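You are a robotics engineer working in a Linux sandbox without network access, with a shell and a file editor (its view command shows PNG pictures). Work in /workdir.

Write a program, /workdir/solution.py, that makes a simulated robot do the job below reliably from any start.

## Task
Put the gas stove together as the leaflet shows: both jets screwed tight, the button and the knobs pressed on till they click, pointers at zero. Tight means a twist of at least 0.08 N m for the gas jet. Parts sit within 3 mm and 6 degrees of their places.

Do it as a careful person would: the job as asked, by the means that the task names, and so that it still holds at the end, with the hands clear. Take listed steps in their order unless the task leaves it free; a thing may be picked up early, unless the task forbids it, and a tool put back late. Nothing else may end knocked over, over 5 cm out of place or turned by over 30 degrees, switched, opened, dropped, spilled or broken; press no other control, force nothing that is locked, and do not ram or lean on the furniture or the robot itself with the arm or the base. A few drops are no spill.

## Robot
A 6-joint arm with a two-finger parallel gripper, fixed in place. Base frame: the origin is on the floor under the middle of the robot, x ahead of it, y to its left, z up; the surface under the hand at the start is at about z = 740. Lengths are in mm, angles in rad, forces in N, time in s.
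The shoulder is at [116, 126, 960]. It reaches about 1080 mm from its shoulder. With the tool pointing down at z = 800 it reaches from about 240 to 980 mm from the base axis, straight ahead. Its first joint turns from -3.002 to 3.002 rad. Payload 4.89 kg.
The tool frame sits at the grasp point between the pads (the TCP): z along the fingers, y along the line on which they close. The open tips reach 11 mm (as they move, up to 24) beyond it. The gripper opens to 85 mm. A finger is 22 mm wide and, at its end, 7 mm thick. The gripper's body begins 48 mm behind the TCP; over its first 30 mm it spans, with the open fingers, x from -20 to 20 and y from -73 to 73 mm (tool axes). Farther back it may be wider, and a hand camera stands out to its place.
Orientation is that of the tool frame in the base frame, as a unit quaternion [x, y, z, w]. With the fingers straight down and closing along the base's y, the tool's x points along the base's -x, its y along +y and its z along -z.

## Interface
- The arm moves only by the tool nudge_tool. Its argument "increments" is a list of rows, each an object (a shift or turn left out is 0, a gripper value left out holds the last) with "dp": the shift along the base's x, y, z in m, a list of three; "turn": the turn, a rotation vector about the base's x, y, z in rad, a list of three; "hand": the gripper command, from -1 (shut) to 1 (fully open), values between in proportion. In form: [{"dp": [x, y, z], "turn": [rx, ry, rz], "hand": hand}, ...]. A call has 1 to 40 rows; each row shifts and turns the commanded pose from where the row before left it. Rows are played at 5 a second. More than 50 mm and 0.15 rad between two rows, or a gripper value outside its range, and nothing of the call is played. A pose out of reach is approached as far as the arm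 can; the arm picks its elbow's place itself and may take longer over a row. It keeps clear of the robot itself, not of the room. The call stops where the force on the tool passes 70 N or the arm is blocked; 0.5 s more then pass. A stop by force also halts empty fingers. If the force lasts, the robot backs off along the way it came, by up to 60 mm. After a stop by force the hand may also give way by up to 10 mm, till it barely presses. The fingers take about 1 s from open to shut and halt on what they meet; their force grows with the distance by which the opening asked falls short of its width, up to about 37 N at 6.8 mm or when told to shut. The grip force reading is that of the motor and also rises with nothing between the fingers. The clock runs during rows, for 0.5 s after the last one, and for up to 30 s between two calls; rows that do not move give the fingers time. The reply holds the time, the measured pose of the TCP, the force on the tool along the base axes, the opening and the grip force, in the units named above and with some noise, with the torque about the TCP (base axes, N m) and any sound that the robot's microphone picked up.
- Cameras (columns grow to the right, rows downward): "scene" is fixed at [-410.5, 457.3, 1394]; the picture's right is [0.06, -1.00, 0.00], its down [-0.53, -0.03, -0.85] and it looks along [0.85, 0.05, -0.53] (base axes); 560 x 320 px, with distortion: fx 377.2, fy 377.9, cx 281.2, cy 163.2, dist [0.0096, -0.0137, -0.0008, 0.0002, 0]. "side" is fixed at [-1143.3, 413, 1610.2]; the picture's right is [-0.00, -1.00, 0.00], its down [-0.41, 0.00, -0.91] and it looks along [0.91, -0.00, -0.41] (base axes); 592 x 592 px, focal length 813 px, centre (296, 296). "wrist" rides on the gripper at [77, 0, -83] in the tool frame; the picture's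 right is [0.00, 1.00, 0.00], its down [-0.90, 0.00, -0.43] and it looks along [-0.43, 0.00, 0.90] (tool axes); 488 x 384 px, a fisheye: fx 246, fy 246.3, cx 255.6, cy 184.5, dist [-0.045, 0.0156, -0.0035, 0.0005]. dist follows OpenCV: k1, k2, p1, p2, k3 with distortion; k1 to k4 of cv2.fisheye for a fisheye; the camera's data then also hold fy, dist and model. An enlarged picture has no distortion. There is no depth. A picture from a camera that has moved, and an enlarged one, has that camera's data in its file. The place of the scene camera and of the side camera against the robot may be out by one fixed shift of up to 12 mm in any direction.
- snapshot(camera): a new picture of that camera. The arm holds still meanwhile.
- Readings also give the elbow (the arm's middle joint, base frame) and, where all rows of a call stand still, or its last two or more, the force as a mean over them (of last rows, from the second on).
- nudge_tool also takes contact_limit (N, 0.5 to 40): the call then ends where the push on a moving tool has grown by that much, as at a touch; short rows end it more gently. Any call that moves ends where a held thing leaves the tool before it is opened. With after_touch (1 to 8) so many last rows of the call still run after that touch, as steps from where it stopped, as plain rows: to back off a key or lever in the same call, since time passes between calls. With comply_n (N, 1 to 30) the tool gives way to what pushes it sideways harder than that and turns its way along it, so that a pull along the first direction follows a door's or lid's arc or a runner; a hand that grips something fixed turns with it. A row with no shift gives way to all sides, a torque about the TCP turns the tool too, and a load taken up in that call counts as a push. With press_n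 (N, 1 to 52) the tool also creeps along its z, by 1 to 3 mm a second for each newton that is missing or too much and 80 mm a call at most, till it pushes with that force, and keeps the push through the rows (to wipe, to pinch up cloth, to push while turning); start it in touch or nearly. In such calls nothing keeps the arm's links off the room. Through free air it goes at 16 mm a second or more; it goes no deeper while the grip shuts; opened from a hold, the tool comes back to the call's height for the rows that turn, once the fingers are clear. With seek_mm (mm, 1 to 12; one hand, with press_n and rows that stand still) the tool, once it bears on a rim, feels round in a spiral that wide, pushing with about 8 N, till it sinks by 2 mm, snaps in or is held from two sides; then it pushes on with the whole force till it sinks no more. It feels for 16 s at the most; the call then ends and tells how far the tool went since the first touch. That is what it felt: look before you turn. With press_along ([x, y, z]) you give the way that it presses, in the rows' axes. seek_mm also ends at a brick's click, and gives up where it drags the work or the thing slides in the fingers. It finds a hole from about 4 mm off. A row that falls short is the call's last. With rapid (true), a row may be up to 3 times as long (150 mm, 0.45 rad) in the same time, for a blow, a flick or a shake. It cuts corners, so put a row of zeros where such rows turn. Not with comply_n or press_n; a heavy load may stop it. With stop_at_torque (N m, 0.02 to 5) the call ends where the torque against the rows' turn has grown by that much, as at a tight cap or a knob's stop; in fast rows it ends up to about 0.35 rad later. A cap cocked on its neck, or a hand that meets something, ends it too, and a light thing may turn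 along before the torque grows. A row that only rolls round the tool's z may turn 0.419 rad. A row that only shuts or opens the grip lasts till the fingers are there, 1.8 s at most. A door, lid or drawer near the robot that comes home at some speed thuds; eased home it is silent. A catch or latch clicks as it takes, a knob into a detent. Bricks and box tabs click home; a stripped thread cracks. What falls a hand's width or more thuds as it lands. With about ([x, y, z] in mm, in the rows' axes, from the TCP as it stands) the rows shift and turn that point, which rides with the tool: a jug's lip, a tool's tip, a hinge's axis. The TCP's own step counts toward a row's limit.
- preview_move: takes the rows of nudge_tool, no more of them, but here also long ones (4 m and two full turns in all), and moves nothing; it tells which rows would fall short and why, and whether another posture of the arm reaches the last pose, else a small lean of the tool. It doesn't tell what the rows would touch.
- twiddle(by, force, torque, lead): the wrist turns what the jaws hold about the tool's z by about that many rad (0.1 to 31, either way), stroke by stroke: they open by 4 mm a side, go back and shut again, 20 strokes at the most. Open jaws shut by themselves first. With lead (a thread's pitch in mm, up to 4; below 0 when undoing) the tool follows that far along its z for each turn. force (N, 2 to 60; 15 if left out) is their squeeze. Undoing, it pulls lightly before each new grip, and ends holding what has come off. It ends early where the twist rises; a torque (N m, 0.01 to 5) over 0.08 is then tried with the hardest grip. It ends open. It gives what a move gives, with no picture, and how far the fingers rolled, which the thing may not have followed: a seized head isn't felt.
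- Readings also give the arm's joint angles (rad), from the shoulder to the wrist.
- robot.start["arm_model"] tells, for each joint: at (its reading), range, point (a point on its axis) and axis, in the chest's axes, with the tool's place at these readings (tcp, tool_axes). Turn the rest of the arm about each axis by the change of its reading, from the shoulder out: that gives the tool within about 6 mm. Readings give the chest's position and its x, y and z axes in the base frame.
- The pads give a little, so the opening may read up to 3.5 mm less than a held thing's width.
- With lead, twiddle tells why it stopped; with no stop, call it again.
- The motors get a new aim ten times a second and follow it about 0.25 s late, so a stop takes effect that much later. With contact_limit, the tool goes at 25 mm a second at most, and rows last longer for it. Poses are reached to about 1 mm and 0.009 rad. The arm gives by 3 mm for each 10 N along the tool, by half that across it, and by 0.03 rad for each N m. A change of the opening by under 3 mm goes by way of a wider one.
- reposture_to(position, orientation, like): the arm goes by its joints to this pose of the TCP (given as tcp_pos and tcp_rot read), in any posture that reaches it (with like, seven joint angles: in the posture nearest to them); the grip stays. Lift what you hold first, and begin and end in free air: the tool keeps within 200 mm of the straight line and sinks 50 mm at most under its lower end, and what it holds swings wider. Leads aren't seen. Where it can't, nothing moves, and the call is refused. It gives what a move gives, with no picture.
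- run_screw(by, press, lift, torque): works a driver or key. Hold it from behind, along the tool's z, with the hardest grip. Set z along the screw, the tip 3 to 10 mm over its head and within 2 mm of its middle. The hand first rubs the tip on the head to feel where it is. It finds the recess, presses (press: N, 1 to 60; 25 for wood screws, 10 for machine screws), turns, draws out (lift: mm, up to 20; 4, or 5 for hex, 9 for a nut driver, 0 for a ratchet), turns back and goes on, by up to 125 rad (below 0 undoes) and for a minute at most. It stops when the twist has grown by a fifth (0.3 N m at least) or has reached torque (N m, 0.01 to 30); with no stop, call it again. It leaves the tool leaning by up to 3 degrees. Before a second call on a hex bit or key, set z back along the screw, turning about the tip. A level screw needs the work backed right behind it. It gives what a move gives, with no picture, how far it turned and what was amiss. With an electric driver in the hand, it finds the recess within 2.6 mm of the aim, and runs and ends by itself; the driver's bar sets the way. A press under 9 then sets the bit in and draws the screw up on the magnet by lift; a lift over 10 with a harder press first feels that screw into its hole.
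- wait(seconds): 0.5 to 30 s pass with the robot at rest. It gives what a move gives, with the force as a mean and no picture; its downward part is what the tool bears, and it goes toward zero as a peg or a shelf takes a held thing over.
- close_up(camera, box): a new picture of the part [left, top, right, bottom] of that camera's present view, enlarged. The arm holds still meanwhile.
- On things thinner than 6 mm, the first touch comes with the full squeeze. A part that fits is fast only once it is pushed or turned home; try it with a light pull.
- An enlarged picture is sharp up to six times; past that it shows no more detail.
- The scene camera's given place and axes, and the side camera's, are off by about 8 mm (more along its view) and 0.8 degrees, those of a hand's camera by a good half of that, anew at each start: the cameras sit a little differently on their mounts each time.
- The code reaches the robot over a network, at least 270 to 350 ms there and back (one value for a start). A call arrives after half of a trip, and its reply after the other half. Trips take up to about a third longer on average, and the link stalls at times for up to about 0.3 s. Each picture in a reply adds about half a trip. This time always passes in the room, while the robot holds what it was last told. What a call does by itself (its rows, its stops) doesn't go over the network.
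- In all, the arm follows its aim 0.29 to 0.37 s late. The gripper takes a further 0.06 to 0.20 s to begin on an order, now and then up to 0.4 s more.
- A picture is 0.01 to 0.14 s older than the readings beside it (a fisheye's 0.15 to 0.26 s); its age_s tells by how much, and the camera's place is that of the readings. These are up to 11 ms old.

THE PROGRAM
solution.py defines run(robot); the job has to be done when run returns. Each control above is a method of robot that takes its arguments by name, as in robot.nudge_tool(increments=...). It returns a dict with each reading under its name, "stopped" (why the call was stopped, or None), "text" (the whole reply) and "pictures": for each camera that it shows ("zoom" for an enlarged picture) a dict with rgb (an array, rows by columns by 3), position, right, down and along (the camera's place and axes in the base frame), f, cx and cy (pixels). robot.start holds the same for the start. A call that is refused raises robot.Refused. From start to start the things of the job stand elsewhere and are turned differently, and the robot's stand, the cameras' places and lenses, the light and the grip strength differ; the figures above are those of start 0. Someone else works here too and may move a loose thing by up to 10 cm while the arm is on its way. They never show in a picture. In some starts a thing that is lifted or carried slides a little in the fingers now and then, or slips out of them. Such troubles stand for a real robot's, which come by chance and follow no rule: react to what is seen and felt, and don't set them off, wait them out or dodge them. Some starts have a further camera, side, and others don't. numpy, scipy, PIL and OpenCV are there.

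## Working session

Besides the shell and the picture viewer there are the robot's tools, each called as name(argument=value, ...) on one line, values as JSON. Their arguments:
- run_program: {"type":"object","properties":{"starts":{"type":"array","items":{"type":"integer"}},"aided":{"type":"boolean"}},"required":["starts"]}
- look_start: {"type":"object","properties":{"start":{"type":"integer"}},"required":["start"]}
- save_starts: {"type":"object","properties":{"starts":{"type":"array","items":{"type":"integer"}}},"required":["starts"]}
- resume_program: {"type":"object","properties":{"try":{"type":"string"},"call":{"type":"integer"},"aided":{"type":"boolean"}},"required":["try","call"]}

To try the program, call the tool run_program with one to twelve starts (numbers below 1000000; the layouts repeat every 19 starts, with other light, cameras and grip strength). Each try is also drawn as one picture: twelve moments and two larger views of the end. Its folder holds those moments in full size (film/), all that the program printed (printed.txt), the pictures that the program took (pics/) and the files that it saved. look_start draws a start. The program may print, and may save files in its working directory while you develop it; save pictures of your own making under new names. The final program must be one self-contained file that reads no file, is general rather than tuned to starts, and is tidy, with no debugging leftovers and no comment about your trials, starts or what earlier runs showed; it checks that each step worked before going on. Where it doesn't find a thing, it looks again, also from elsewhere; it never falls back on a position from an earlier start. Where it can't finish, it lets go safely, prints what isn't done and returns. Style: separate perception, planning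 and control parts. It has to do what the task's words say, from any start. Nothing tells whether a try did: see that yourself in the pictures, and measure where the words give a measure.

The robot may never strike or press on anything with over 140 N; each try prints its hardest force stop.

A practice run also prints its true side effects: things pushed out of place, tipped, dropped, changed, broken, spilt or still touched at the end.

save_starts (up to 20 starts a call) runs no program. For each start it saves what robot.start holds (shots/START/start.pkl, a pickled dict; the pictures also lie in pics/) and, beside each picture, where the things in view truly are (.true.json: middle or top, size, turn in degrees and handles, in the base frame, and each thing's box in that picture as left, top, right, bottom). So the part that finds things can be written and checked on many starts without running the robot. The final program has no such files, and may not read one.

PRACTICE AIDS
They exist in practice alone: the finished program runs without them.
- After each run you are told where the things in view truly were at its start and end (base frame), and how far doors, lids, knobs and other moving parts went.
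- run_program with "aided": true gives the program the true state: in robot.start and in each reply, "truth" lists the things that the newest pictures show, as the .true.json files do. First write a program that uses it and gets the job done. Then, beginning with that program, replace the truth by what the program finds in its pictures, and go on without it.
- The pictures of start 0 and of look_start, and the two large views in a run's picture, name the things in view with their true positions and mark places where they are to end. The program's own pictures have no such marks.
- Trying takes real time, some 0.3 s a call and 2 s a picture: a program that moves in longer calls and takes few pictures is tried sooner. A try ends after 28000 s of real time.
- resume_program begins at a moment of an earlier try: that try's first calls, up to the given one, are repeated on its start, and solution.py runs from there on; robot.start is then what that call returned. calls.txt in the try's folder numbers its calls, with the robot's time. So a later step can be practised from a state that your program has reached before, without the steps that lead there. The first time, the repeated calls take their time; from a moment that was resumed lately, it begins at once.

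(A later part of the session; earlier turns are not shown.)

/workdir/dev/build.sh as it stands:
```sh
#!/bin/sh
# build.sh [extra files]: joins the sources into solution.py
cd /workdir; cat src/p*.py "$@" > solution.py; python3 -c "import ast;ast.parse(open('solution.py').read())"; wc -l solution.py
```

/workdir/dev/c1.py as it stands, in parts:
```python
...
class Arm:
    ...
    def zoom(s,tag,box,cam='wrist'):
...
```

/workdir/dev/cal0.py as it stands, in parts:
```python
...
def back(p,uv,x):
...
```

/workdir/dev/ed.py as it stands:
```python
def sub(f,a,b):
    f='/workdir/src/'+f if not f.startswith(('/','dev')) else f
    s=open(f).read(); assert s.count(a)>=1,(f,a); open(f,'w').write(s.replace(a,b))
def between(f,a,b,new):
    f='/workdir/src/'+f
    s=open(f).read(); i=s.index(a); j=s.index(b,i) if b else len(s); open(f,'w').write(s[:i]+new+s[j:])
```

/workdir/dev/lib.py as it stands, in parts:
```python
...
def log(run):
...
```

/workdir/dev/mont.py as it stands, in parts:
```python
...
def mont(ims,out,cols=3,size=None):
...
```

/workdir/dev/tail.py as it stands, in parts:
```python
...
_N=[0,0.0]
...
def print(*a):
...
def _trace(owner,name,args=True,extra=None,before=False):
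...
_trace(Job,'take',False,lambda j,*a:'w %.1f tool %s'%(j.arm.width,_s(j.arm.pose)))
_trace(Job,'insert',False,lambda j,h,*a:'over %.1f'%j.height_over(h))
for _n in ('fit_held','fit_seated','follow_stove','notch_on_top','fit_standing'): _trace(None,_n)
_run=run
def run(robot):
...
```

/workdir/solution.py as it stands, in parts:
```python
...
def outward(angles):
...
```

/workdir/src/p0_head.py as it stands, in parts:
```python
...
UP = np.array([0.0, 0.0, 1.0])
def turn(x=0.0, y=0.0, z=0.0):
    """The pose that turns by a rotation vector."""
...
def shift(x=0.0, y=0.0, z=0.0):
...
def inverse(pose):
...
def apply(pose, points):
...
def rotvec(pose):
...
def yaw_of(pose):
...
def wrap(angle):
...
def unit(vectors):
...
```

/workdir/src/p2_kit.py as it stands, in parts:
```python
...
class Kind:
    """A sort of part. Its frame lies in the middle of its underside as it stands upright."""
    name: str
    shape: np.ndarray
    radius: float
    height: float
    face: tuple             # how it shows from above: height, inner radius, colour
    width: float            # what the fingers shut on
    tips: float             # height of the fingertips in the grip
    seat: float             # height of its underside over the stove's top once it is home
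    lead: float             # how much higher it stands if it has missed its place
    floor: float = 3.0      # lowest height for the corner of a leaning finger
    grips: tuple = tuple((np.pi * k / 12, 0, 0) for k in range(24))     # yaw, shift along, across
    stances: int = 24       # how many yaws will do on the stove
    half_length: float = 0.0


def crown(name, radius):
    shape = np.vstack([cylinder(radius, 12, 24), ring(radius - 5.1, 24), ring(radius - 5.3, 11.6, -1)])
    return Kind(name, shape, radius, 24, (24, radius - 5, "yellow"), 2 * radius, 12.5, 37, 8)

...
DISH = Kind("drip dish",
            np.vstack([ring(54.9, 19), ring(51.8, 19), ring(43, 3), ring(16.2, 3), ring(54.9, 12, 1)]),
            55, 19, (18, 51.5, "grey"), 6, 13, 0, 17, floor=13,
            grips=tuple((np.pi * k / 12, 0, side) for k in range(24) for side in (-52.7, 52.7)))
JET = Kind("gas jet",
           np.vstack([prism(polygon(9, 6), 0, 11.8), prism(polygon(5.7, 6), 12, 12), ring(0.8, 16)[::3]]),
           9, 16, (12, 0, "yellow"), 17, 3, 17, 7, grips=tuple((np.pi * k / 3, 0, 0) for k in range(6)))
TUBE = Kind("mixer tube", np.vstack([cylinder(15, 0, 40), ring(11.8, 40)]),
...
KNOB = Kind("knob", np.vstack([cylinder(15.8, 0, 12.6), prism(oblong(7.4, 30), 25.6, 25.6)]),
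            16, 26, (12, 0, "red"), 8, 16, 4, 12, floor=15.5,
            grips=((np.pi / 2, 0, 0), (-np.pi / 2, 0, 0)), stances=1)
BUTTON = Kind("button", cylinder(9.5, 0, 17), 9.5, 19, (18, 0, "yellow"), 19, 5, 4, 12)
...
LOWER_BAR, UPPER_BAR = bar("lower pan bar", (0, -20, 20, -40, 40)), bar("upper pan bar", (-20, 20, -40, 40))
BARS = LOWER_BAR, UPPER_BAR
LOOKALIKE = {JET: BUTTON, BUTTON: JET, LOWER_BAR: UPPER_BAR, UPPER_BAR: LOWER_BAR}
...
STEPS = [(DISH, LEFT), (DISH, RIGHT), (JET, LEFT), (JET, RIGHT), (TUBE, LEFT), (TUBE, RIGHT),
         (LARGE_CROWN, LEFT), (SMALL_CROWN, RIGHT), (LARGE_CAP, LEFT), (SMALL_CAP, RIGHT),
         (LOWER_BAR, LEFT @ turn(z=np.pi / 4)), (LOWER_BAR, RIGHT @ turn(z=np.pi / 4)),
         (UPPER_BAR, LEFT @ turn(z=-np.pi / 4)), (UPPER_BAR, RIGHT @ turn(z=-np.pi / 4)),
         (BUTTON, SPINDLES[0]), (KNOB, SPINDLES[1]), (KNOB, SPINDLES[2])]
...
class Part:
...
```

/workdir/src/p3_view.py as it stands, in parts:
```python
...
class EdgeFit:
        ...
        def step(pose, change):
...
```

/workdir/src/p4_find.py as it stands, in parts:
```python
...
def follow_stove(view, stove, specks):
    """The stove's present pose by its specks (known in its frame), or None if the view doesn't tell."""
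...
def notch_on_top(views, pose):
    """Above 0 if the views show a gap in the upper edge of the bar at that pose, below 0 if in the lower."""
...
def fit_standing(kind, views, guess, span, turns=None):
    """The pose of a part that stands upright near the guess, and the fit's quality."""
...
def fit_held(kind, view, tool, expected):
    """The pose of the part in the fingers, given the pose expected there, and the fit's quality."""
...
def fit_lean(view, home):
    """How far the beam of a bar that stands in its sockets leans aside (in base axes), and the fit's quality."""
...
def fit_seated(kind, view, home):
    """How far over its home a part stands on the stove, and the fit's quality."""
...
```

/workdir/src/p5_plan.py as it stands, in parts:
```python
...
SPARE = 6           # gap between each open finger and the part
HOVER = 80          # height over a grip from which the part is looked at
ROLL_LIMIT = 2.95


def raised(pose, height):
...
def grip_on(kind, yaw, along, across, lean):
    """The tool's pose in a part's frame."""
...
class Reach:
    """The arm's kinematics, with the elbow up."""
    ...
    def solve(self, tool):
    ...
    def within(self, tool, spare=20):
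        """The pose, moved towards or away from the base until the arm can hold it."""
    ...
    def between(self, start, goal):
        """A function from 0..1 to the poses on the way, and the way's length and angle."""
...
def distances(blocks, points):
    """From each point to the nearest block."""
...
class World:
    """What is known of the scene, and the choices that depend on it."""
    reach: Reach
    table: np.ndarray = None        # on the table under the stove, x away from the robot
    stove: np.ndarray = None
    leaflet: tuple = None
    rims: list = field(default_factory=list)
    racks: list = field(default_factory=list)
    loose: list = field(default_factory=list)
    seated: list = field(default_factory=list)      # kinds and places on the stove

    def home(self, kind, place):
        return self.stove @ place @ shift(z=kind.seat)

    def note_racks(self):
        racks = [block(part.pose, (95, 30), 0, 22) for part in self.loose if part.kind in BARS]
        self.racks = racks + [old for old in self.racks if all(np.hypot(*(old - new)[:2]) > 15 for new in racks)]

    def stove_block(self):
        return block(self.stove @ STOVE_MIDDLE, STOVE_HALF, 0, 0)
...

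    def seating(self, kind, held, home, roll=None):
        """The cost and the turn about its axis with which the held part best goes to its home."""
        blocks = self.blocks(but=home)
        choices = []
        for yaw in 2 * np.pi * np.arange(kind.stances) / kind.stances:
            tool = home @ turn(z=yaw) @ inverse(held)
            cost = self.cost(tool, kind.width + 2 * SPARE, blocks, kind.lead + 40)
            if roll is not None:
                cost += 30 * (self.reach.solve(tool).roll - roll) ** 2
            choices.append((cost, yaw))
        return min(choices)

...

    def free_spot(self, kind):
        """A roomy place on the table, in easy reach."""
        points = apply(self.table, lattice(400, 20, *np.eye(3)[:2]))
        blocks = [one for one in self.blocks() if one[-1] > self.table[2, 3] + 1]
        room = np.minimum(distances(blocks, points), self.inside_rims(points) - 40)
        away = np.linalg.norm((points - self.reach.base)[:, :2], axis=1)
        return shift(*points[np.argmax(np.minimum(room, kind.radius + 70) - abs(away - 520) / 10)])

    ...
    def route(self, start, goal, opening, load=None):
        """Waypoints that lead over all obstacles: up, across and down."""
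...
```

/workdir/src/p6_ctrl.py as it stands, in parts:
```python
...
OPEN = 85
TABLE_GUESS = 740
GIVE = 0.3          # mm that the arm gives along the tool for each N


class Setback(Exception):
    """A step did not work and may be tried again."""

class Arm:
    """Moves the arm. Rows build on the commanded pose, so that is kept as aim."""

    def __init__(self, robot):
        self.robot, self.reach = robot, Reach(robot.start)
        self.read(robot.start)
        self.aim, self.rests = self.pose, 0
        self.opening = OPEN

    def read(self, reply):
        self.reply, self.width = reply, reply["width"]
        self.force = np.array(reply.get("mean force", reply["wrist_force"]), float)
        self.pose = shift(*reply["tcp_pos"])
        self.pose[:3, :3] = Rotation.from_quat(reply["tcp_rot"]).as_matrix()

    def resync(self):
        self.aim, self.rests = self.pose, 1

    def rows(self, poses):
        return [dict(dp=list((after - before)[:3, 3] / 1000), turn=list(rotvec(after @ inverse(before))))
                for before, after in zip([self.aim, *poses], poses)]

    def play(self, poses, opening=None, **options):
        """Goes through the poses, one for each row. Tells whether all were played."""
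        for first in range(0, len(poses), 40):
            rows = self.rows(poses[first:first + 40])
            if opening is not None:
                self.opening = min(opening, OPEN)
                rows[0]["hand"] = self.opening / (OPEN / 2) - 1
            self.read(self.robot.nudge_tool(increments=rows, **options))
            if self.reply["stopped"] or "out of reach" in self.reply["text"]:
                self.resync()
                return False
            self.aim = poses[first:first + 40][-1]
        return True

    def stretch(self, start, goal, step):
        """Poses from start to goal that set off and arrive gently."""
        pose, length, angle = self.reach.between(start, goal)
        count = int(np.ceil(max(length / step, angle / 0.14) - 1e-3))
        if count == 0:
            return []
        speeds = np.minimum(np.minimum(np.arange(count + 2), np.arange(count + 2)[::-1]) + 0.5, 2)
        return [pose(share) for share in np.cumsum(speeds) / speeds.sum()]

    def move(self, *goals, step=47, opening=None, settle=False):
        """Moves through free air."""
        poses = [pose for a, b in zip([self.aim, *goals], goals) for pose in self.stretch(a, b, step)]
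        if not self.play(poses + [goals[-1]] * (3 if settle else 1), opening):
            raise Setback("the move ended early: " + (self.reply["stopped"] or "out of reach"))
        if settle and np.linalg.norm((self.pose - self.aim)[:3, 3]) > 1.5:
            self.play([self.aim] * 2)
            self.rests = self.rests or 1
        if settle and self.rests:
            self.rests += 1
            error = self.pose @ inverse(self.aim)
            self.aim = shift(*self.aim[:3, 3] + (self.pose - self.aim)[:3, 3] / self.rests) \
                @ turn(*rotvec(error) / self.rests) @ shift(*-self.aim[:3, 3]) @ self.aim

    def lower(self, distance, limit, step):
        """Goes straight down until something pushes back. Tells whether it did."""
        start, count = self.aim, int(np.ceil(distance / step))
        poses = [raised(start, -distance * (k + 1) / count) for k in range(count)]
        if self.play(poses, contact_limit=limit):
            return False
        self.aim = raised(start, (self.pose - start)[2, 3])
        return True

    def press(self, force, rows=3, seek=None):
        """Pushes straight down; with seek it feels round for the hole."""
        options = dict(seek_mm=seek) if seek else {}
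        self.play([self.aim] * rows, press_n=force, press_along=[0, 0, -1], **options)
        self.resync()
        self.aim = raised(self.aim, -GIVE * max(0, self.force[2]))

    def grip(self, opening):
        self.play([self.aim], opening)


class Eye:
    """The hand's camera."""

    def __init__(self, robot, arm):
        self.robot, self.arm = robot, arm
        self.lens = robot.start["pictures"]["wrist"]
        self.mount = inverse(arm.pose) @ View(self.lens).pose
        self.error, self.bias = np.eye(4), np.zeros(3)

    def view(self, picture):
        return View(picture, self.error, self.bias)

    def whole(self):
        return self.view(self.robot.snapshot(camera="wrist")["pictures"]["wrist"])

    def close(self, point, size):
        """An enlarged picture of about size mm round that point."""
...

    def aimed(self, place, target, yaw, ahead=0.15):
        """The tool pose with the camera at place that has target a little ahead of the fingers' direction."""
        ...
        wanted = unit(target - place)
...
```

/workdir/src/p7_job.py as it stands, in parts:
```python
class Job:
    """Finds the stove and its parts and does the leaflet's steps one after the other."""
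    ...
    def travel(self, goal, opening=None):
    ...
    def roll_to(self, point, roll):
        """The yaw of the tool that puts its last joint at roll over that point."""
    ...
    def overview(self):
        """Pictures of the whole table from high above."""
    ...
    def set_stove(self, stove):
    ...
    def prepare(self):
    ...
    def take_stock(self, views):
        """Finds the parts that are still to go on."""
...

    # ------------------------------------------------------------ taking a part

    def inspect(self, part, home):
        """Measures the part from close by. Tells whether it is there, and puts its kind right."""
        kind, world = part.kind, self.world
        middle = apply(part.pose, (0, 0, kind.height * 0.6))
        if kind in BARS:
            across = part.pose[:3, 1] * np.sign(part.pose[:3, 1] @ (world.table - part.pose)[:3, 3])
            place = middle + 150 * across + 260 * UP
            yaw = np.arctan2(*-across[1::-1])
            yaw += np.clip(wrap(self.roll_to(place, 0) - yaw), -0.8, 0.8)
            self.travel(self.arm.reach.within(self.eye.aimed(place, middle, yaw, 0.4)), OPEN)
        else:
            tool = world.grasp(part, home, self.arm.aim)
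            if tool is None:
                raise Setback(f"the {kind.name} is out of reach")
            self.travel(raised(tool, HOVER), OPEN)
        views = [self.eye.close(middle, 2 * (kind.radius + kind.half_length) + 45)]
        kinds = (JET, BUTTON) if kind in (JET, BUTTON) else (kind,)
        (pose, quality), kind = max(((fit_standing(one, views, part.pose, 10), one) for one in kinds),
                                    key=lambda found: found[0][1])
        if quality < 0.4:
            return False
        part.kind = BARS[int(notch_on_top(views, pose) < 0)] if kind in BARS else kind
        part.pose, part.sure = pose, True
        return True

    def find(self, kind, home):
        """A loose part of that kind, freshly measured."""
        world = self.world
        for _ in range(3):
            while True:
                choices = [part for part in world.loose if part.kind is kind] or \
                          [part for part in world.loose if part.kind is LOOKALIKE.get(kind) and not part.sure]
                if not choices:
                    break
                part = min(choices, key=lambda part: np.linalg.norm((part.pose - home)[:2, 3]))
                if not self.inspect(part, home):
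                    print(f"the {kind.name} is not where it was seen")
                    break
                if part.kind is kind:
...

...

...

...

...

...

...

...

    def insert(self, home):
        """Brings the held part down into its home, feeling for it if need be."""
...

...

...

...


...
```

View /workdir/pics/a.png

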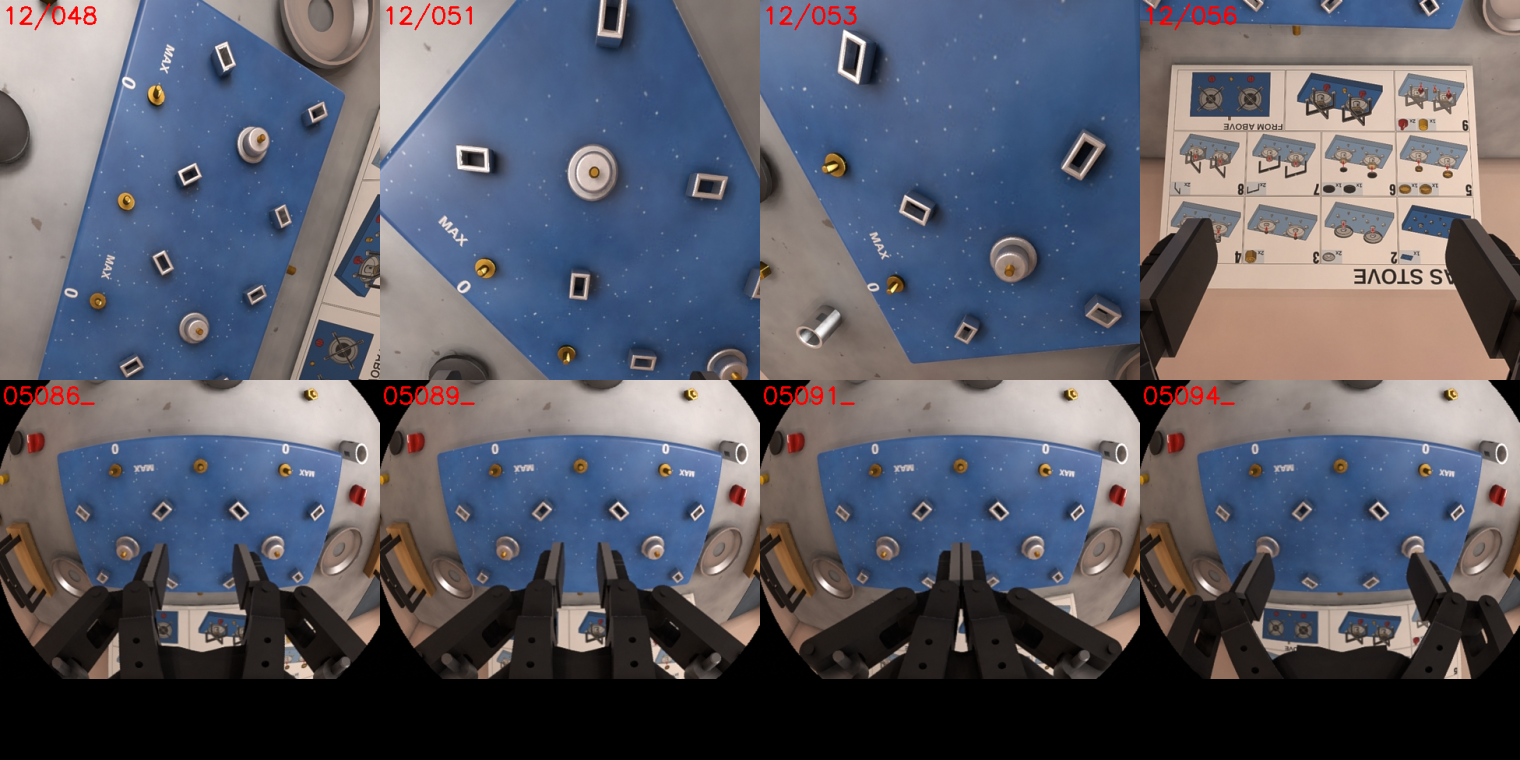

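```bash
cd /workdir && python3 - <<'E'
import glob,cv2,sys
sys.path.insert(0,'/workdir/dev')
from mont import mont
ims=[]
for r in ('012_start12','012_start13','012_start3','012_start17'):
    f=sorted(glob.glob(f'/workdir/runs/{r}/pics/*zoom.png'))[-1]
    im=cv2.imread(f)[::-1,::-1].copy(); print(im.shape); ims.append(im)
mont(ims,'/workdir/pics/a.png',2,700)
E
```

```text
(488, 488, 3)
(488, 488, 3)
(488, 488, 3)
(488, 488, 3)
```

View /workdir/pics/a.png

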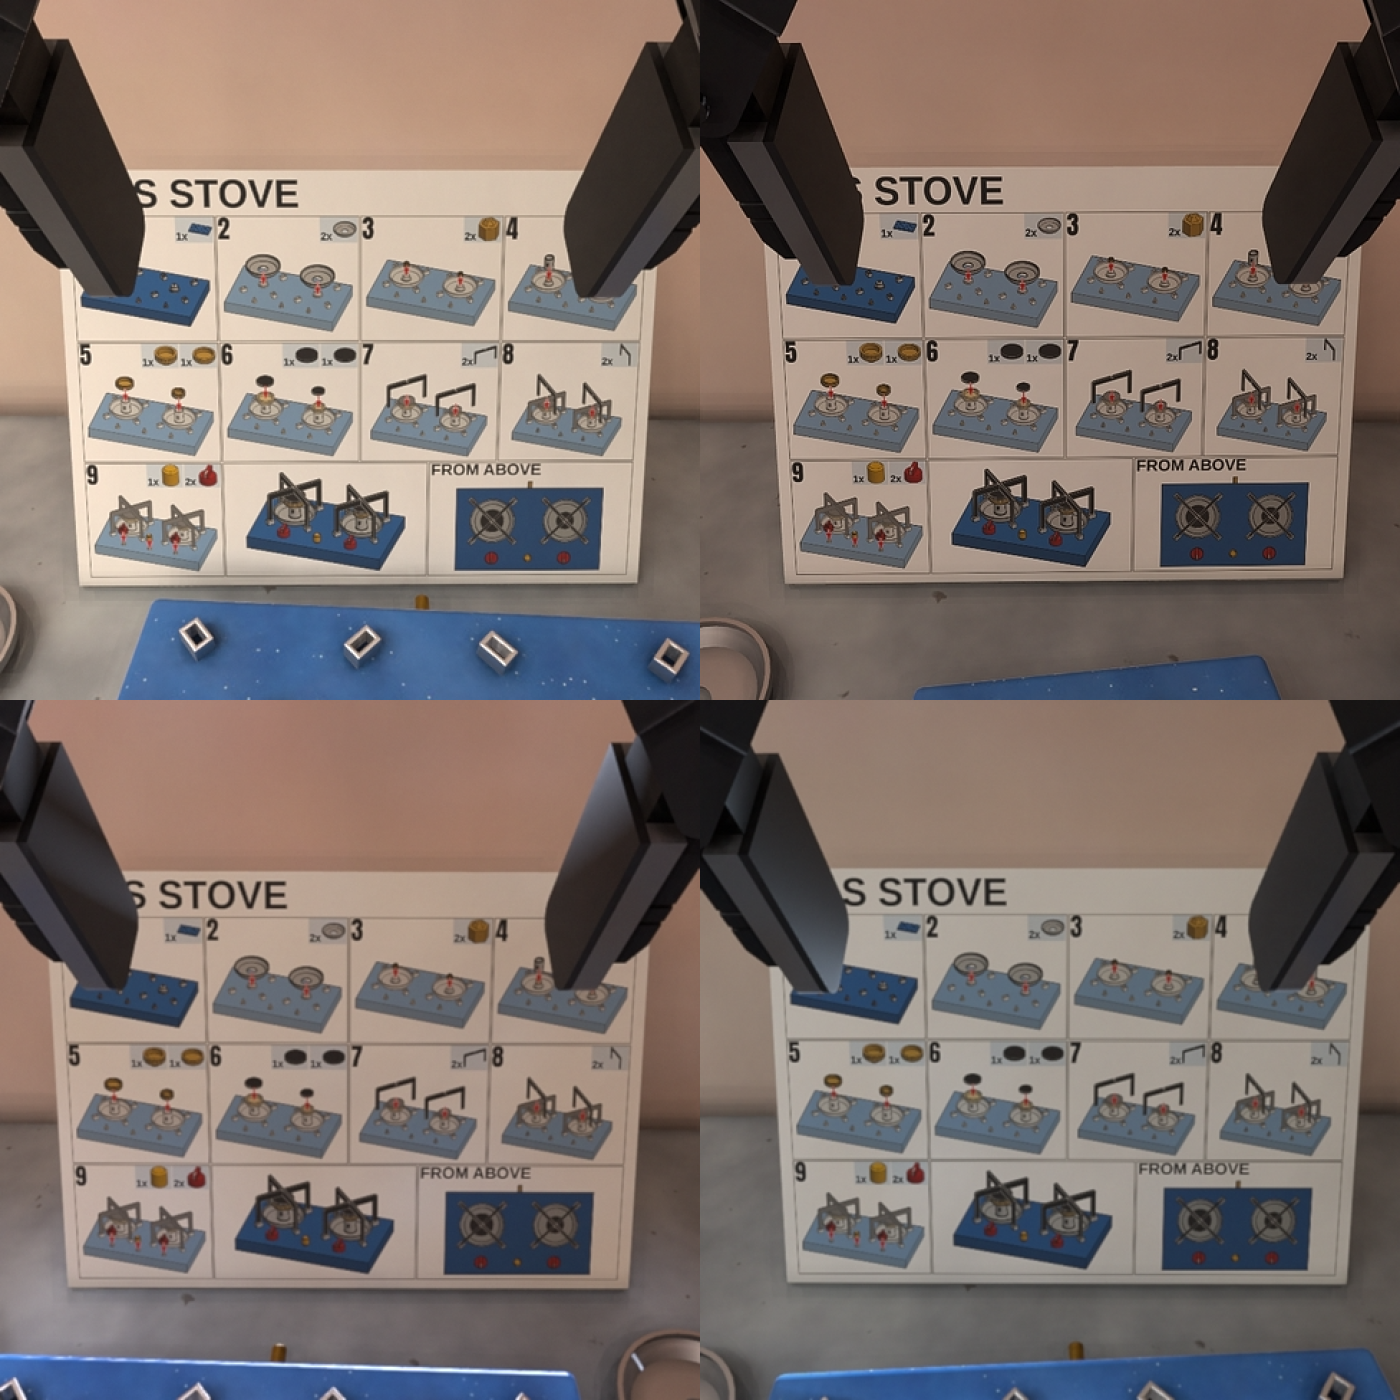

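```bash
cd /workdir && grep -c "follow_stove.*None" runs/013_*/out.txt; grep -h "follow_stove.*None" runs/013_*/out.txt | head -5; python3 - <<'E'
exec(open('/workdir/dev/lib.py').read())
for r in ('013_start0','013_start1','013_start16','013_start17'):
    L=log(r)
    print(r,[(x[2].get('fingers rolled'),x[2].get('strokes')) for x in L if x[0]=='twiddle'], [x[2]['heard'] for x in L if 'heard' in x[2]])
E
python3 - <<'E'
exec(open('/workdir/dev/ed.py').read())
between('p6_ctrl.py','class Arm:','class Eye:','''class Arm:
    """Moves the arm. Rows build on the commanded pose, so that is kept as aim."""

    def __init__(self, robot):
        self.robot, self.reach = robot, Reach(robot.start)
        self.sounds = []
        self.read(robot.start)
        self.aim, self.opening = self.pose, OPEN

    def read(self, reply):
        self.reply, self.width = reply, reply["width"]
        self.stop = reply.get("stopped") or ("out of reach" if "out of reach" in reply.get("text", "") else "")
        self.force = np.array(reply["wrist_force"], float)
        self.pose = shift(*reply["tcp_pos"])
        self.pose[:3, :3] = Rotation.from_quat(reply["tcp_rot"]).as_matrix()
        if reply.get("heard"):
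            self.sounds.append(str(reply["heard"]))

    def play(self, poses, opening=None, **options):
        """Goes through the poses, one for each row. Tells whether all were played."""
        for first in range(0, len(poses), 40):
            batch = poses[first:first + 40]
            rows = [dict(dp=list((after - before)[:3, 3] / 1000), turn=list(rotvec(after @ inverse(before))))
                    for before, after in zip([self.aim, *batch], batch)]
            if opening is not None:
                self.opening = min(opening, OPEN)
                rows[0]["hand"] = self.opening / (OPEN / 2) - 1
            self.read(self.robot.nudge_tool(increments=rows, **options))
            self.aim = self.pose if self.stop else batch[-1]
            if self.stop:
                return False
        return True

    def stretch(self, start, goal, step):
        """Poses from start to goal that set off and arrive gently."""
        pose, length, angle = self.reach.between(start, goal)
        count = int(np.ceil(max(length / step, angle / 0.14) - 1e-3))
        if count == 0:
            return []
        speeds = np.minimum(np.minimum(np.arange(count + 2), np.arange(count + 2)[::-1]) + 0.5, 2)
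        return [pose(share) for share in np.cumsum(speeds) / speeds.sum()]

    def move(self, *goals, step=47, opening=None, settle=False):
        """Moves through free air."""
        poses = [pose for a, b in zip([self.aim, *goals], goals) for pose in self.stretch(a, b, step)]
        if not self.play(poses + [goals[-1]] * (3 if settle else 1), opening):
            raise Setback("a move ended early: " + self.stop)
        if settle and np.linalg.norm((self.pose - self.aim)[:3, 3]) > 2:
            self.play([self.aim] * 2)

    def align(self):
        """Makes up for what the arm has missed of its aim."""
        goal = self.aim
        for _ in range(3):
            miss = inverse(goal) @ self.pose
            if np.linalg.norm(np.r_[apply(miss, (0, 0, 25)), 80 * rotvec(miss)]) < 0.55:
                return
            self.aim = self.pose
            self.move(goal, settle=True)

    def lower(self, distance, limit, step):
        """Goes straight down until something pushes back. Tells whether it did."""
        count = int(np.ceil(distance / step))
        return not self.play([raised(self.aim, -distance * (k + 1) / count) for k in range(count)],
                             contact_limit=limit)

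    def press(self, force, poses=None, **options):
        """Pushes straight down, standing still or while going through the poses."""
        self.play(poses or [self.aim] * 7, press_n=force, press_along=[0, 0, -1], **options)
        self.aim = raised(self.pose, -GIVE * max(0, self.force[2]))

    def ease(self):
        """Takes the push off what the tool rests on."""
        if self.force[2] > 2:
            self.play([raised(self.aim, GIVE * (self.force[2] - 1))])

    def grip(self, opening):
        self.play([self.aim], opening)

    def twiddle(self, **options):
        self.read(self.robot.twiddle(**options))
        self.aim = self.pose


''')
sub('p2_kit.py',"9, 16, (12, 0, \"yellow\"), 17, 3, 17, 7, grips=tuple((np.pi * k / 3, 0, 0) for k in range(6)))",
 "9, 16, (12, 0, \"yellow\"), 17.5, 3, 17, 7, grips=tuple((np.pi * (k + 0.5) / 6, 0, 0) for k in range(12)))")
between('p5_plan.py','    def seating(','    def free_spot(','''    def seating(self, kind, held, home, stances=None, roll=None):
        """The cost and the turn about its axis with which the held part best goes to its home."""
        blocks, stances = self.blocks(but=home), stances or kind.stances
        choices = []
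        for yaw in 2 * np.pi * np.arange(stances) / stances:
            tool = home @ turn(z=yaw) @ inverse(held)
            cost = self.cost(tool, kind.width + 2 * SPARE, blocks, kind.lead + 40)
            if roll is not None:
                cost += 30 * (self.reach.solve(tool).roll - roll) ** 2
            choices.append((cost, yaw))
        return min(choices)

    def hidden(self, part, camera, blocks):
        """Whether something stands between the part and a camera."""
        shares = np.linspace(0.1, 0.6, 6)
        top = apply(part.pose, (0, 0, part.kind.height))
        return any(distances(blocks, top + np.outer(shares, camera - top)) < part.kind.radius * (1 - shares))

    def grasp(self, part, home, tool):
        """The best pose of the tool to take the part with, or None if it is out of reach."""
        kind, blocks = part.kind, self.blocks(but=part.pose)
        roll = self.reach.solve(tool).roll
        choices = []
        for (yaw, along, across), lean in product(kind.grips, np.arange(-6, 7) * 0.08):
            pose = part.pose @ grip_on(kind, yaw, along, across, lean)
            cost = self.cost(pose, kind.width + 2 * SPARE, blocks, 115 if kind in BARS else HOVER)
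            if cost < np.inf:
                cost += (1500 if kind is JET else 400) * abs(lean) + abs(along) / 2
                cost += 60 * self.hidden(part, apply(raised(pose, HOVER), CAMERA), blocks)
                cost += 150 * sum(np.linalg.norm(rotvec(inverse(pose) @ old)) < 0.7 for old in self.failed)
                choices.append((cost + 2 * abs(self.reach.solve(pose).roll - roll), pose))
        best = np.inf, None
        for cost, pose in sorted(choices, key=lambda choice: choice[0])[:40]:
            if cost < best[0]:
                cost += self.seating(kind, inverse(pose) @ part.pose, home)[0]
                best = (cost, pose) if cost < best[0] else best
        return best[1]

''')
sub('p5_plan.py',"ROLL_LIMIT = 2.95\n","ROLL_LIMIT = 2.95\nCAMERA = 77, 0, -83     # the hand's camera in the tool's frame\n")
sub('p5_plan.py',"# kinds and places on the stove\n","# kinds and places on the stove\n    failed: list = field(default_factory=list)      # grasps that did not work in the present step\n")
between('p7_job.py','    # ------------------------------------------------------------ taking a part',None,'''    # ------------------------------------------------------------ taking a part

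    def look_at(self, target, place, size):
        """An enlarged picture of the target from about that place."""
        towards = (target - place)[:2]
        yaw = self.roll_to(place, 0)
        if np.linalg.norm(towards) > 20:
            yaw -= np.clip(wrap(yaw - np.arctan2(*towards[::-1])), -0.8, 0.8) if False else 0
        self.travel(self.arm.reach.within(self.eye.aimed(place, target, yaw)))
        return self.eye.close(target, size)

    def inspect(self, part, home):
        """Measures the part from close by. Tells whether it is there, and puts its kind right."""
        kind, world = part.kind, self.world
        middle, size = apply(part.pose, (0, 0, kind.height * 0.6)), kind.span + 45
        if kind in BARS:
            across = part.pose[:3, 1] * np.sign(part.pose[:3, 1] @ (world.table - part.pose)[:3, 3])
            place = middle + 150 * across + 260 * UP
            yaw = np.arctan2(*-across[1::-1])
            yaw += np.clip(wrap(self.roll_to(place, 0) - yaw), -0.8, 0.8)
            self.travel(self.arm.reach.within(self.eye.aimed(place, middle, yaw, 0.4)), OPEN)
        else:
            self.travel(raised(self.plan_grasp(part, home), HOVER), OPEN)
        kinds = (JET, BUTTON) if kind in (JET, BUTTON) else (kind,)
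        views = [self.eye.close(middle, size)]
        fits = {one: fit_standing(one, views, part.pose, 10) for one in kinds}
        if max(quality for _, quality in fits.values()) < 0.55:
            views = [self.look_at(middle, middle + 240 * UP, size)] + (views if kind in BARS else [])
            fits = {one: fit_standing(one, views, part.pose, 10) for one in kinds}
        kind = max(fits, key=lambda one: fits[one][1])
        pose, quality = fits[kind]
        if quality < 0.45:
            return False
        part.kind = BARS[int(notch_on_top(views, pose) < 0)] if kind in BARS else kind
        part.pose, part.sure = pose, True
        return True

    def find(self, kind, home):
        """A loose part of that kind, freshly measured."""
        world = self.world
        for again in range(3):
            if again:
                self.take_stock(self.overview())
            while True:
                choices = [part for part in world.loose if part.kind is kind] or \\
                          [part for part in world.loose if part.kind is LOOKALIKE.get(kind) and not part.sure]
                if not choices:
                    break
                part = min(choices, key=lambda part: np.linalg.norm((part.pose - home)[:2, 3]))
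                if not self.inspect(part, home):
                    print(f"the {kind.name} is not where it was seen")
                    break
                if part.kind is kind:
                    return part
        raise Setback(f"no {kind.name} stands on the table")

    def plan_grasp(self, part, home):
        tool = self.world.grasp(part, home, self.arm.aim)
        if tool is None:
            raise Setback(f"the {part.kind.name} is out of reach")
        return tool

    def take(self, kind, home):
        arm, world = self.arm, self.world
        part = self.find(kind, home)
        tool = self.plan_grasp(part, home)
        opening, above = kind.width + 2 * SPARE, kind.height - kind.tips + 8
        arm.move(*world.route(arm.aim, raised(tool, HOVER), OPEN), raised(tool, above), opening=opening, settle=True)
        arm.align()
        if arm.lower(above, 5, 4):
            world.failed.append(tool)
            raise Setback(f"the fingers met something on their way to the {kind.name}")
        arm.grip(0)
        if not self.grips(kind):
            arm.grip(opening)
            raise Setback(f"the fingers did not shut on the {kind.name}")
        world.loose.remove(part)
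        miss = inverse(arm.pose) @ tool
        self.part = part
        self.held = shift(miss[0, 3], 0, miss[2, 3]) @ turn(y=rotvec(miss)[1]) @ inverse(tool) @ part.pose
        self.first_sight = self.view_of_held()
        arm.move(raised(arm.aim, 30), step=12)

    def grips(self, kind):
        return kind.width - 4 < self.arm.width < kind.width + 2.5

    def view_of_held(self):
        kind = self.part.kind
        return self.eye.close(apply(self.arm.pose @ self.held, (0, 0, kind.height / 2)), kind.span + 25)

    def check_hold(self):
        """Measures how the part lies in the fingers."""
        kind = self.part.kind
        if not self.grips(kind):
            raise Setback(f"the {kind.name} has slipped out of the fingers")
        held, quality = fit_held(kind, self.view_of_held(), self.arm.pose, self.held)
        if kind not in BARS and quality > 0.3:
            self.held = held

    def let_go(self):
        """Opens the fingers without a push on the part, and rises."""
        arm, kind = self.arm, self.part.kind
        arm.ease()
        arm.grip(kind.width + 2 * SPARE)
        self.part = None
        arm.move(raised(arm.aim, kind.height - kind.tips + 6), step=8)

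    def set_down(self):
        """Stands the held part on the table, or a bar in its rack."""
        kind, world = self.part.kind, self.world
        spot = self.part.pose
        if kind not in BARS:
            spot = world.free_spot(kind)
            spot = spot @ turn(z=world.seating(kind, self.held, spot, stances=24)[1])
        self.travel(raised(spot @ inverse(self.held), 40))
        self.insert(spot)
        world.loose.append(Part(kind, spot, sure=True))
        self.let_go()

    # ------------------------------------------------------------ putting it on

    def check_stove(self):
        """Makes sure that the stove has stayed in its place, or follows it."""
        ahead = apply(self.arm.pose, (60, 0, 40))
        stove = follow_stove(self.eye.close(ahead, 200), self.world.stove, self.specks)
        if stove is not None:
            self.set_stove(stove)

    def feet(self, home):
        """Where the two ends of the held part's underside are, in the frame of its home."""
        ends = np.outer((-1, 1), (self.part.kind.half_length, 0, 0))
        return apply(inverse(home) @ self.arm.pose @ self.held, ends)

    def height_over(self, home):
        return self.feet(home)[:, 2].max()

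    def insert(self, home, pitch=0.0):
        """Lowers the held part into its home, pitched at first if asked, and lets it find its way in."""
        arm, kind = self.arm, self.part.kind

        def at(height, share=1.0):
            return home @ shift(z=height) @ turn(y=pitch * share) @ inverse(self.held)

        dip = kind.half_length * abs(pitch)
        top, low = kind.lead + 4 + dip, max(5, dip + 0.5)
        arm.move(at(top), step=20, settle=True)
        arm.align()
        arm.play([at(height) for height in np.arange(top - 1.5, low, -1.5)]
                 + [at(low * share, share) for share in np.linspace(1, 0, 6)] + [at(-1.2, 0), at(-2.5, 0)],
                 contact_limit=3)
        if self.height_over(home) > 1.2:
            arm.press(4, comply_n=1 if kind in BARS else 2)
        feet = self.feet(home)
        if np.ptp(feet[:, 2]) > 1.5 and feet[:, 2].min() < 2:
            pivot, slope = home @ shift(*min(feet, key=lambda foot: foot[2])), unit(feet[1] - feet[0])[2]
            arm.press(4, [pivot @ turn(y=slope * share) @ inverse(pivot) @ arm.aim for share in np.linspace(0, 1, 8)],
                      comply_n=1)

    def seat(self, home):
        """Puts a part that only rests in its place into it. Tells whether it went home."""
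        kind, pitch = self.part.kind, 0.0
        if kind is UPPER_BAR:
            view = self.eye.close(apply(home, (0, 0, 60)), 190)
            pitch = fit_lean(view, home @ turn(z=np.pi / 2))[0] @ home[:3, 0] / 78
        self.insert(home, pitch)
        if self.height_over(home) > 1.5:
            self.arm.press(8, **(dict(comply_n=1) if kind in BARS else dict(seek_mm=3)))
        return self.height_over(home) < 2

    def click(self, home):
        """Presses a knob or the button onto its spindle. Tells whether it clicked."""
        arm = self.arm
        arm.sounds.clear()
        self.insert(home)
        for force in (12, 15, 22):
            if any("snap" in sound or "click" in sound for sound in arm.sounds):
                return True
            arm.press(force, **(dict(seek_mm=3) if self.height_over(home) > 4 and force > 12 else dict(comply_n=3)))
        return any("snap" in sound or "click" in sound for sound in arm.sounds)

    def screw(self, home):
        """Starts the jet's thread without letting go, then turns it stroke by stroke. Tells whether it took."""
        arm = self.arm
        self.insert(home)
        if self.height_over(home) > 5.5:
            arm.press(6, seek_mm=2)
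        if self.height_over(home) > 5.5:
            return False
        axis = shift(*(arm.pose @ self.held)[:3, 3])
        room = ROLL_LIMIT - arm.reach.solve(arm.pose).roll
        arm.press(4, [axis @ turn(z=-angle) @ inverse(axis) @ arm.aim for angle in np.arange(0.14, room, 0.14)])
        arm.ease()
        arm.grip(JET.width + 8)
        centred = home @ grip_on(JET, self.roll_to(home[:3, 3], 0) - yaw_of(home), 0, 0, 0)
        arm.move(raised(centred, (arm.pose - centred)[2, 3]), settle=True)
        arm.align()
        for _ in range(4):
            arm.twiddle(by=31, force=20, torque=0.14, lead=1.0)
            if "torque asked" in arm.stop:
                return True
        raise Setback("the gas jet does not get tight")

    def mount(self, kind, place):
        """Does one step of the leaflet."""
        arm, world = self.arm, self.world
        self.take(kind, world.home(kind, place))
        for _ in range(2):
            yaw = world.seating(kind, self.held, world.home(kind, place), roll=-2.6 if kind is JET else None)[1]
            stance = place @ turn(z=yaw)
            self.travel(raised(world.home(kind, stance) @ inverse(self.held), kind.lead + 30))
            self.check_stove()
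            self.check_hold()
            if {JET: self.screw, KNOB: self.click, BUTTON: self.click}.get(kind, self.seat)(world.home(kind, stance)):
                break
        else:
            raise Setback(f"the {kind.name} does not go home")
        self.let_go()
        home = world.home(kind, place)
        arm.move(arm.reach.within(raised(arm.aim, 60), 8), opening=OPEN, settle=True)
        fit_seated(kind, self.eye.close(apply(home, (0, 0, kind.height / 2)), kind.span + 40), home)
        world.seated.append((kind, place))
        world.failed.clear()

    # ------------------------------------------------------------ the whole job

    def recover(self):
        """Gets the hand free after a setback."""
        arm = self.arm
        if self.part is not None and not self.grips(self.part.kind):
            self.part = None
        arm.move(arm.reach.within(raised(arm.aim, 50), 8), step=15)
        if self.part is not None:
            self.set_down()

    def persist(self, step, *arguments):
        """Tries a step until it works. Tells whether it did."""
        for attempt in range(TRIES):
            try:
                if attempt:
                    self.recover()
                step(*arguments)
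                return True
            except (Setback, self.robot.Refused) as setback:
                print(setback)
        return False

    def withdraw(self):
        self.recover()
        self.arm.move(self.arm.reach.within(raised(self.arm.aim, max(0, TABLE_GUESS + 330 - self.arm.aim[2, 3]))))

    def run(self):
        if self.persist(self.prepare):
            for kind, place in STEPS:
                if not self.persist(self.mount, kind, place):
                    break
        self.persist(self.withdraw)
        missing = [kind.name for kind, _ in STEPS[len(self.world.seated):]]
        print("not done: " + ", ".join(missing) if missing else "the stove is put together")


def run(robot):
    Job(robot).run()
''')
sub('p7_job.py','''        towards = (target - place)[:2]
        yaw = self.roll_to(place, 0)
        if np.linalg.norm(towards) > 20:
            yaw -= np.clip(wrap(yaw - np.arctan2(*towards[::-1])), -0.8, 0.8) if False else 0
        self.travel(self.arm.reach.within(self.eye.aimed(place, target, yaw)))
''','''        self.travel(self.arm.reach.within(self.eye.aimed(place, target, self.roll_to(place, 0))), OPEN)
''')
sub('p6_ctrl.py',"TABLE_GUESS = 740\n","TABLE_GUESS = 740\nTRIES = 5\n")
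sub('p2_kit.py',"    half_length: float = 0.0\n","    half_length: float = 0.0\n\n    @property\n    def span(self):\n        return 2 * (self.radius + self.half_length)\n")
E
```

```text
runs/013_start0/out.txt:0
runs/013_start1/out.txt:0
runs/013_start16/out.txt:0
runs/013_start17/out.txt:0
013_start0 [(13.352, 7), (13.282, 8)] ['snap', 'snap']
013_start1 [(13.631, 7), (13.317, 7)] ['snap', 'snap', 'snap']
013_start16 [(13.282, 7), (13.282, 7)] ['snap', 'snap', 'snap']
013_start17 [(13.352, 8), (13.334, 8)] ['snap', 'snap']
```

```bash
cd /workdir && python3 - <<'E'
exec(open('/workdir/dev/ed.py').read())
sub('p6_ctrl.py',"""            if self.stop:
                return False
        return True
""","""            if "left the tool" in self.stop:
                raise Setback("the part has slipped out of the fingers")
            if self.stop:
                return False
        return True
""")
s=open('dev/tail.py').read()
i=s.index("_trace(Job,'insert'"); j=s.index("_run=run")
s=s[:i]+'''_trace(Job,'insert',False,lambda j,h,*a:'feet '+str(j.feet(h).round(1).tolist()[:1+(j.part.kind in BARS)]))
_trace(Job,'recover',before=True); _trace(Job,'set_down',before=True)
for _n in ('seat','click'): _trace(Job,_n,False,lambda j,h,*a:'over %.1f'%j.height_over(h))
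for _n in ('fit_held','fit_seated','fit_lean','fit_standing'): _trace(None,_n)
_nf=[None]
def _note(tag,**k):
    if _nf[0] is None: _nf[0]=open('notes.pkl','wb')
    _pk.dump(dict(tag=tag,call=_N[0],**k),_nf[0]); _nf[0].flush()
def _noting(owner,name,data):
    f=getattr(owner,name,None)
    if f is None: return
    def w(j,*a,**k):
        r=f(j,*a,**k); _note(name,**data(j,*a)); return r
    setattr(owner,name,w)
_noting(Job,'view_of_held',lambda j:dict(kind=j.part.kind.name,tool=j.arm.pose,held=j.held,width=j.arm.width))
_noting(Job,'take_stock',lambda j,*a:dict(eye=(j.eye.mount,j.eye.bias,j.eye.error),stove=j.world.stove,specks=j.specks,leaflet=j.world.leaflet,rims=j.world.rims,loose=[(p.kind.name,p.pose) for p in j.world.loose],seated=len(j.world.seated)))
_noting(Job,'mount',lambda j,k,p:dict(kind=k.name,home=j.world.home(k,p)))
_al=Arm.align
def _align(a):
    g=a.aim; n=_N[0]; m0=inverse(g)@a.pose; _al(a); m=inverse(g)@a.pose
    _note('align',n=_N[0]-n,before=m0,after=m)
Arm.align=_align
'''+s[j:]
open('dev/tail.py','w').write(s)
open('dev/x_stats.py','w').write('''

_recover=Job.recover
def _rec(j):
    lost=j.part is not None and not j.grips(j.part.kind)
    kind=j.part.kind if lost else None
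    at=j.arm.pose[:3,3].copy()
    _recover(j)
    if lost:
        print('LOST',kind.name,at.round())
        at[2]=765
        j.look_at(at,at+330*UP,400); j.eye.whole()
        for a in (0,2.1,4.2):
            j.look_at(at,at+250*UP+130*outward(np.array(a)),200)
Job.recover=_rec
TRIES=3
def _jrun(j):
    if j.persist(j.prepare):
        for kind,place in STEPS:
            if not j.persist(j.mount,kind,place):
                print('SKIPPED',kind.name); j.persist(j.recover); j.world.seated.append((kind,place))
    j.persist(j.withdraw)
    j.look_at(j.world.stove[:3,3],apply(j.world.table,(-100,0,380)),400)
Job.run=_jrun
''')
E
dev/build.sh dev/x_stats.py dev/tail.py; python3 -m pyflakes solution.py 2>/dev/null | head; sed -n 1,40p dev/t_sur.py
```

```text
1656 solution.py
exec(open('/workdir/dev/lib.py').read())
import re
NAMES={'stove knob':'knob','ignition button':'button','igniter button':'button'}
def truth(st):
    T={}
    for f in glob.glob(f'/workdir/shots/{st%19}/**/*.true.json',recursive=True):
        d=json.load(open(f)); d=d if isinstance(d,list) else d.get('things',d)
        for t in d:
            m=t['centre']; T[(t['name'],round(m[0]),round(m[1]))]=t
    return T
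class Fake:
    def __init__(s,L): s.start=dict(L[0][2]); s.start['pictures']={c:pic(p) for c,p in s.start['pictures'].items()}
def survey(run):
    L=log(run); j=Job(Fake(L)); w=j.world
    P=[];pose=None
    for n,k,r in L[1:]:
        if 'tcp_pos' in r: j.arm.read(r)
        for c,p in r.get('pictures',{}).items(): P.append((pic(p),j.arm.pose))
    cache=f'/workdir/dev/cache_{run}.pkl'
    if os.path.exists(cache): j.eye.mount,j.eye.bias,j.eye.error,stove,j.specks=pickle.load(open(cache,'rb'))
    else:
        t=time.process_time()
        _,mid=spot_stove(View(j.robot.start['pictures']['scene']),Plan(shift(z=786),(1100,1100),8))
        views=[View(p) for p,_ in P[:12]]
        mid=max((spot_stove(v,Plan(mid,(320,320),4)) for v in views[2::6]),key=lambda f:f[0])[1]
        n=12
        while n<len(P) and n<22 and P[n][0].get('model')!='fisheye': n+=1
        cal=P[12:n]; j.eye.mount,j.eye.bias=fit_mount(*zip(*cal))
        t1=time.process_time()
        j.eye.error,sp,rms=calibrate([View(p,bias=j.eye.bias) for p,_ in cal],mid)
        t2=time.process_time()
        stove,q=fit_stove([j.eye.view(p) for p,_ in cal],raised(mid,sp[0,2]-mid[2,3])); j.specks=apply(inverse(stove),sp)
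        print(run,'n',len(cal),'rms',round(rms,2),'q',round(q,2),'z',sp[0,2].round(2),'err',j.eye.error[:3,3].round(1),'t',round(t1-t,1),round(t2-t1,1),round(time.process_time()-t2,1))
        pickle.dump((j.eye.mount,j.eye.bias,j.eye.error,stove,j.specks),open(cache,'wb'))
    j.set_stove(stove)
    return j,[j.eye.view(p) for p,_ in P[:12]],P
if __name__=='__main__':
  for run in sys.argv[1:]:
    j,views,P=survey(run); w=j.world; st=int(run.split('start')[1])
    t=time.process_time(); w.leaflet=find_leaflet(views,w.table); t1=time.process_time(); w.rims=find_rims(views,w.table); t2=time.process_time()
```

```bash
cd /workdir && cat > dev/x_smoke.py <<'E'

def _jrun(j):
    j.prepare(); j.arm.move(raised(j.arm.aim,1060-j.arm.aim[2,3]),opening=OPEN,settle=True)
    for n in {0:(0,2,4,6,8),3:(10,12,14,15,16),17:(4,5,7,9,15,16)}[j.start_no]:
        j.persist(j.mount,*STEPS[n])
    if j.start_no==3:
        j.take(LOWER_BAR,j.world.home(*STEPS[11])); j.recover()
    if j.start_no==17:
        j.take(DISH,j.world.home(*STEPS[0])); j.recover()
    j.persist(j.withdraw)
Job.run=_jrun
E
dev/build.sh dev/state.py dev/x_smoke.py dev/tail.py
```

```text
1656 solution.py
```

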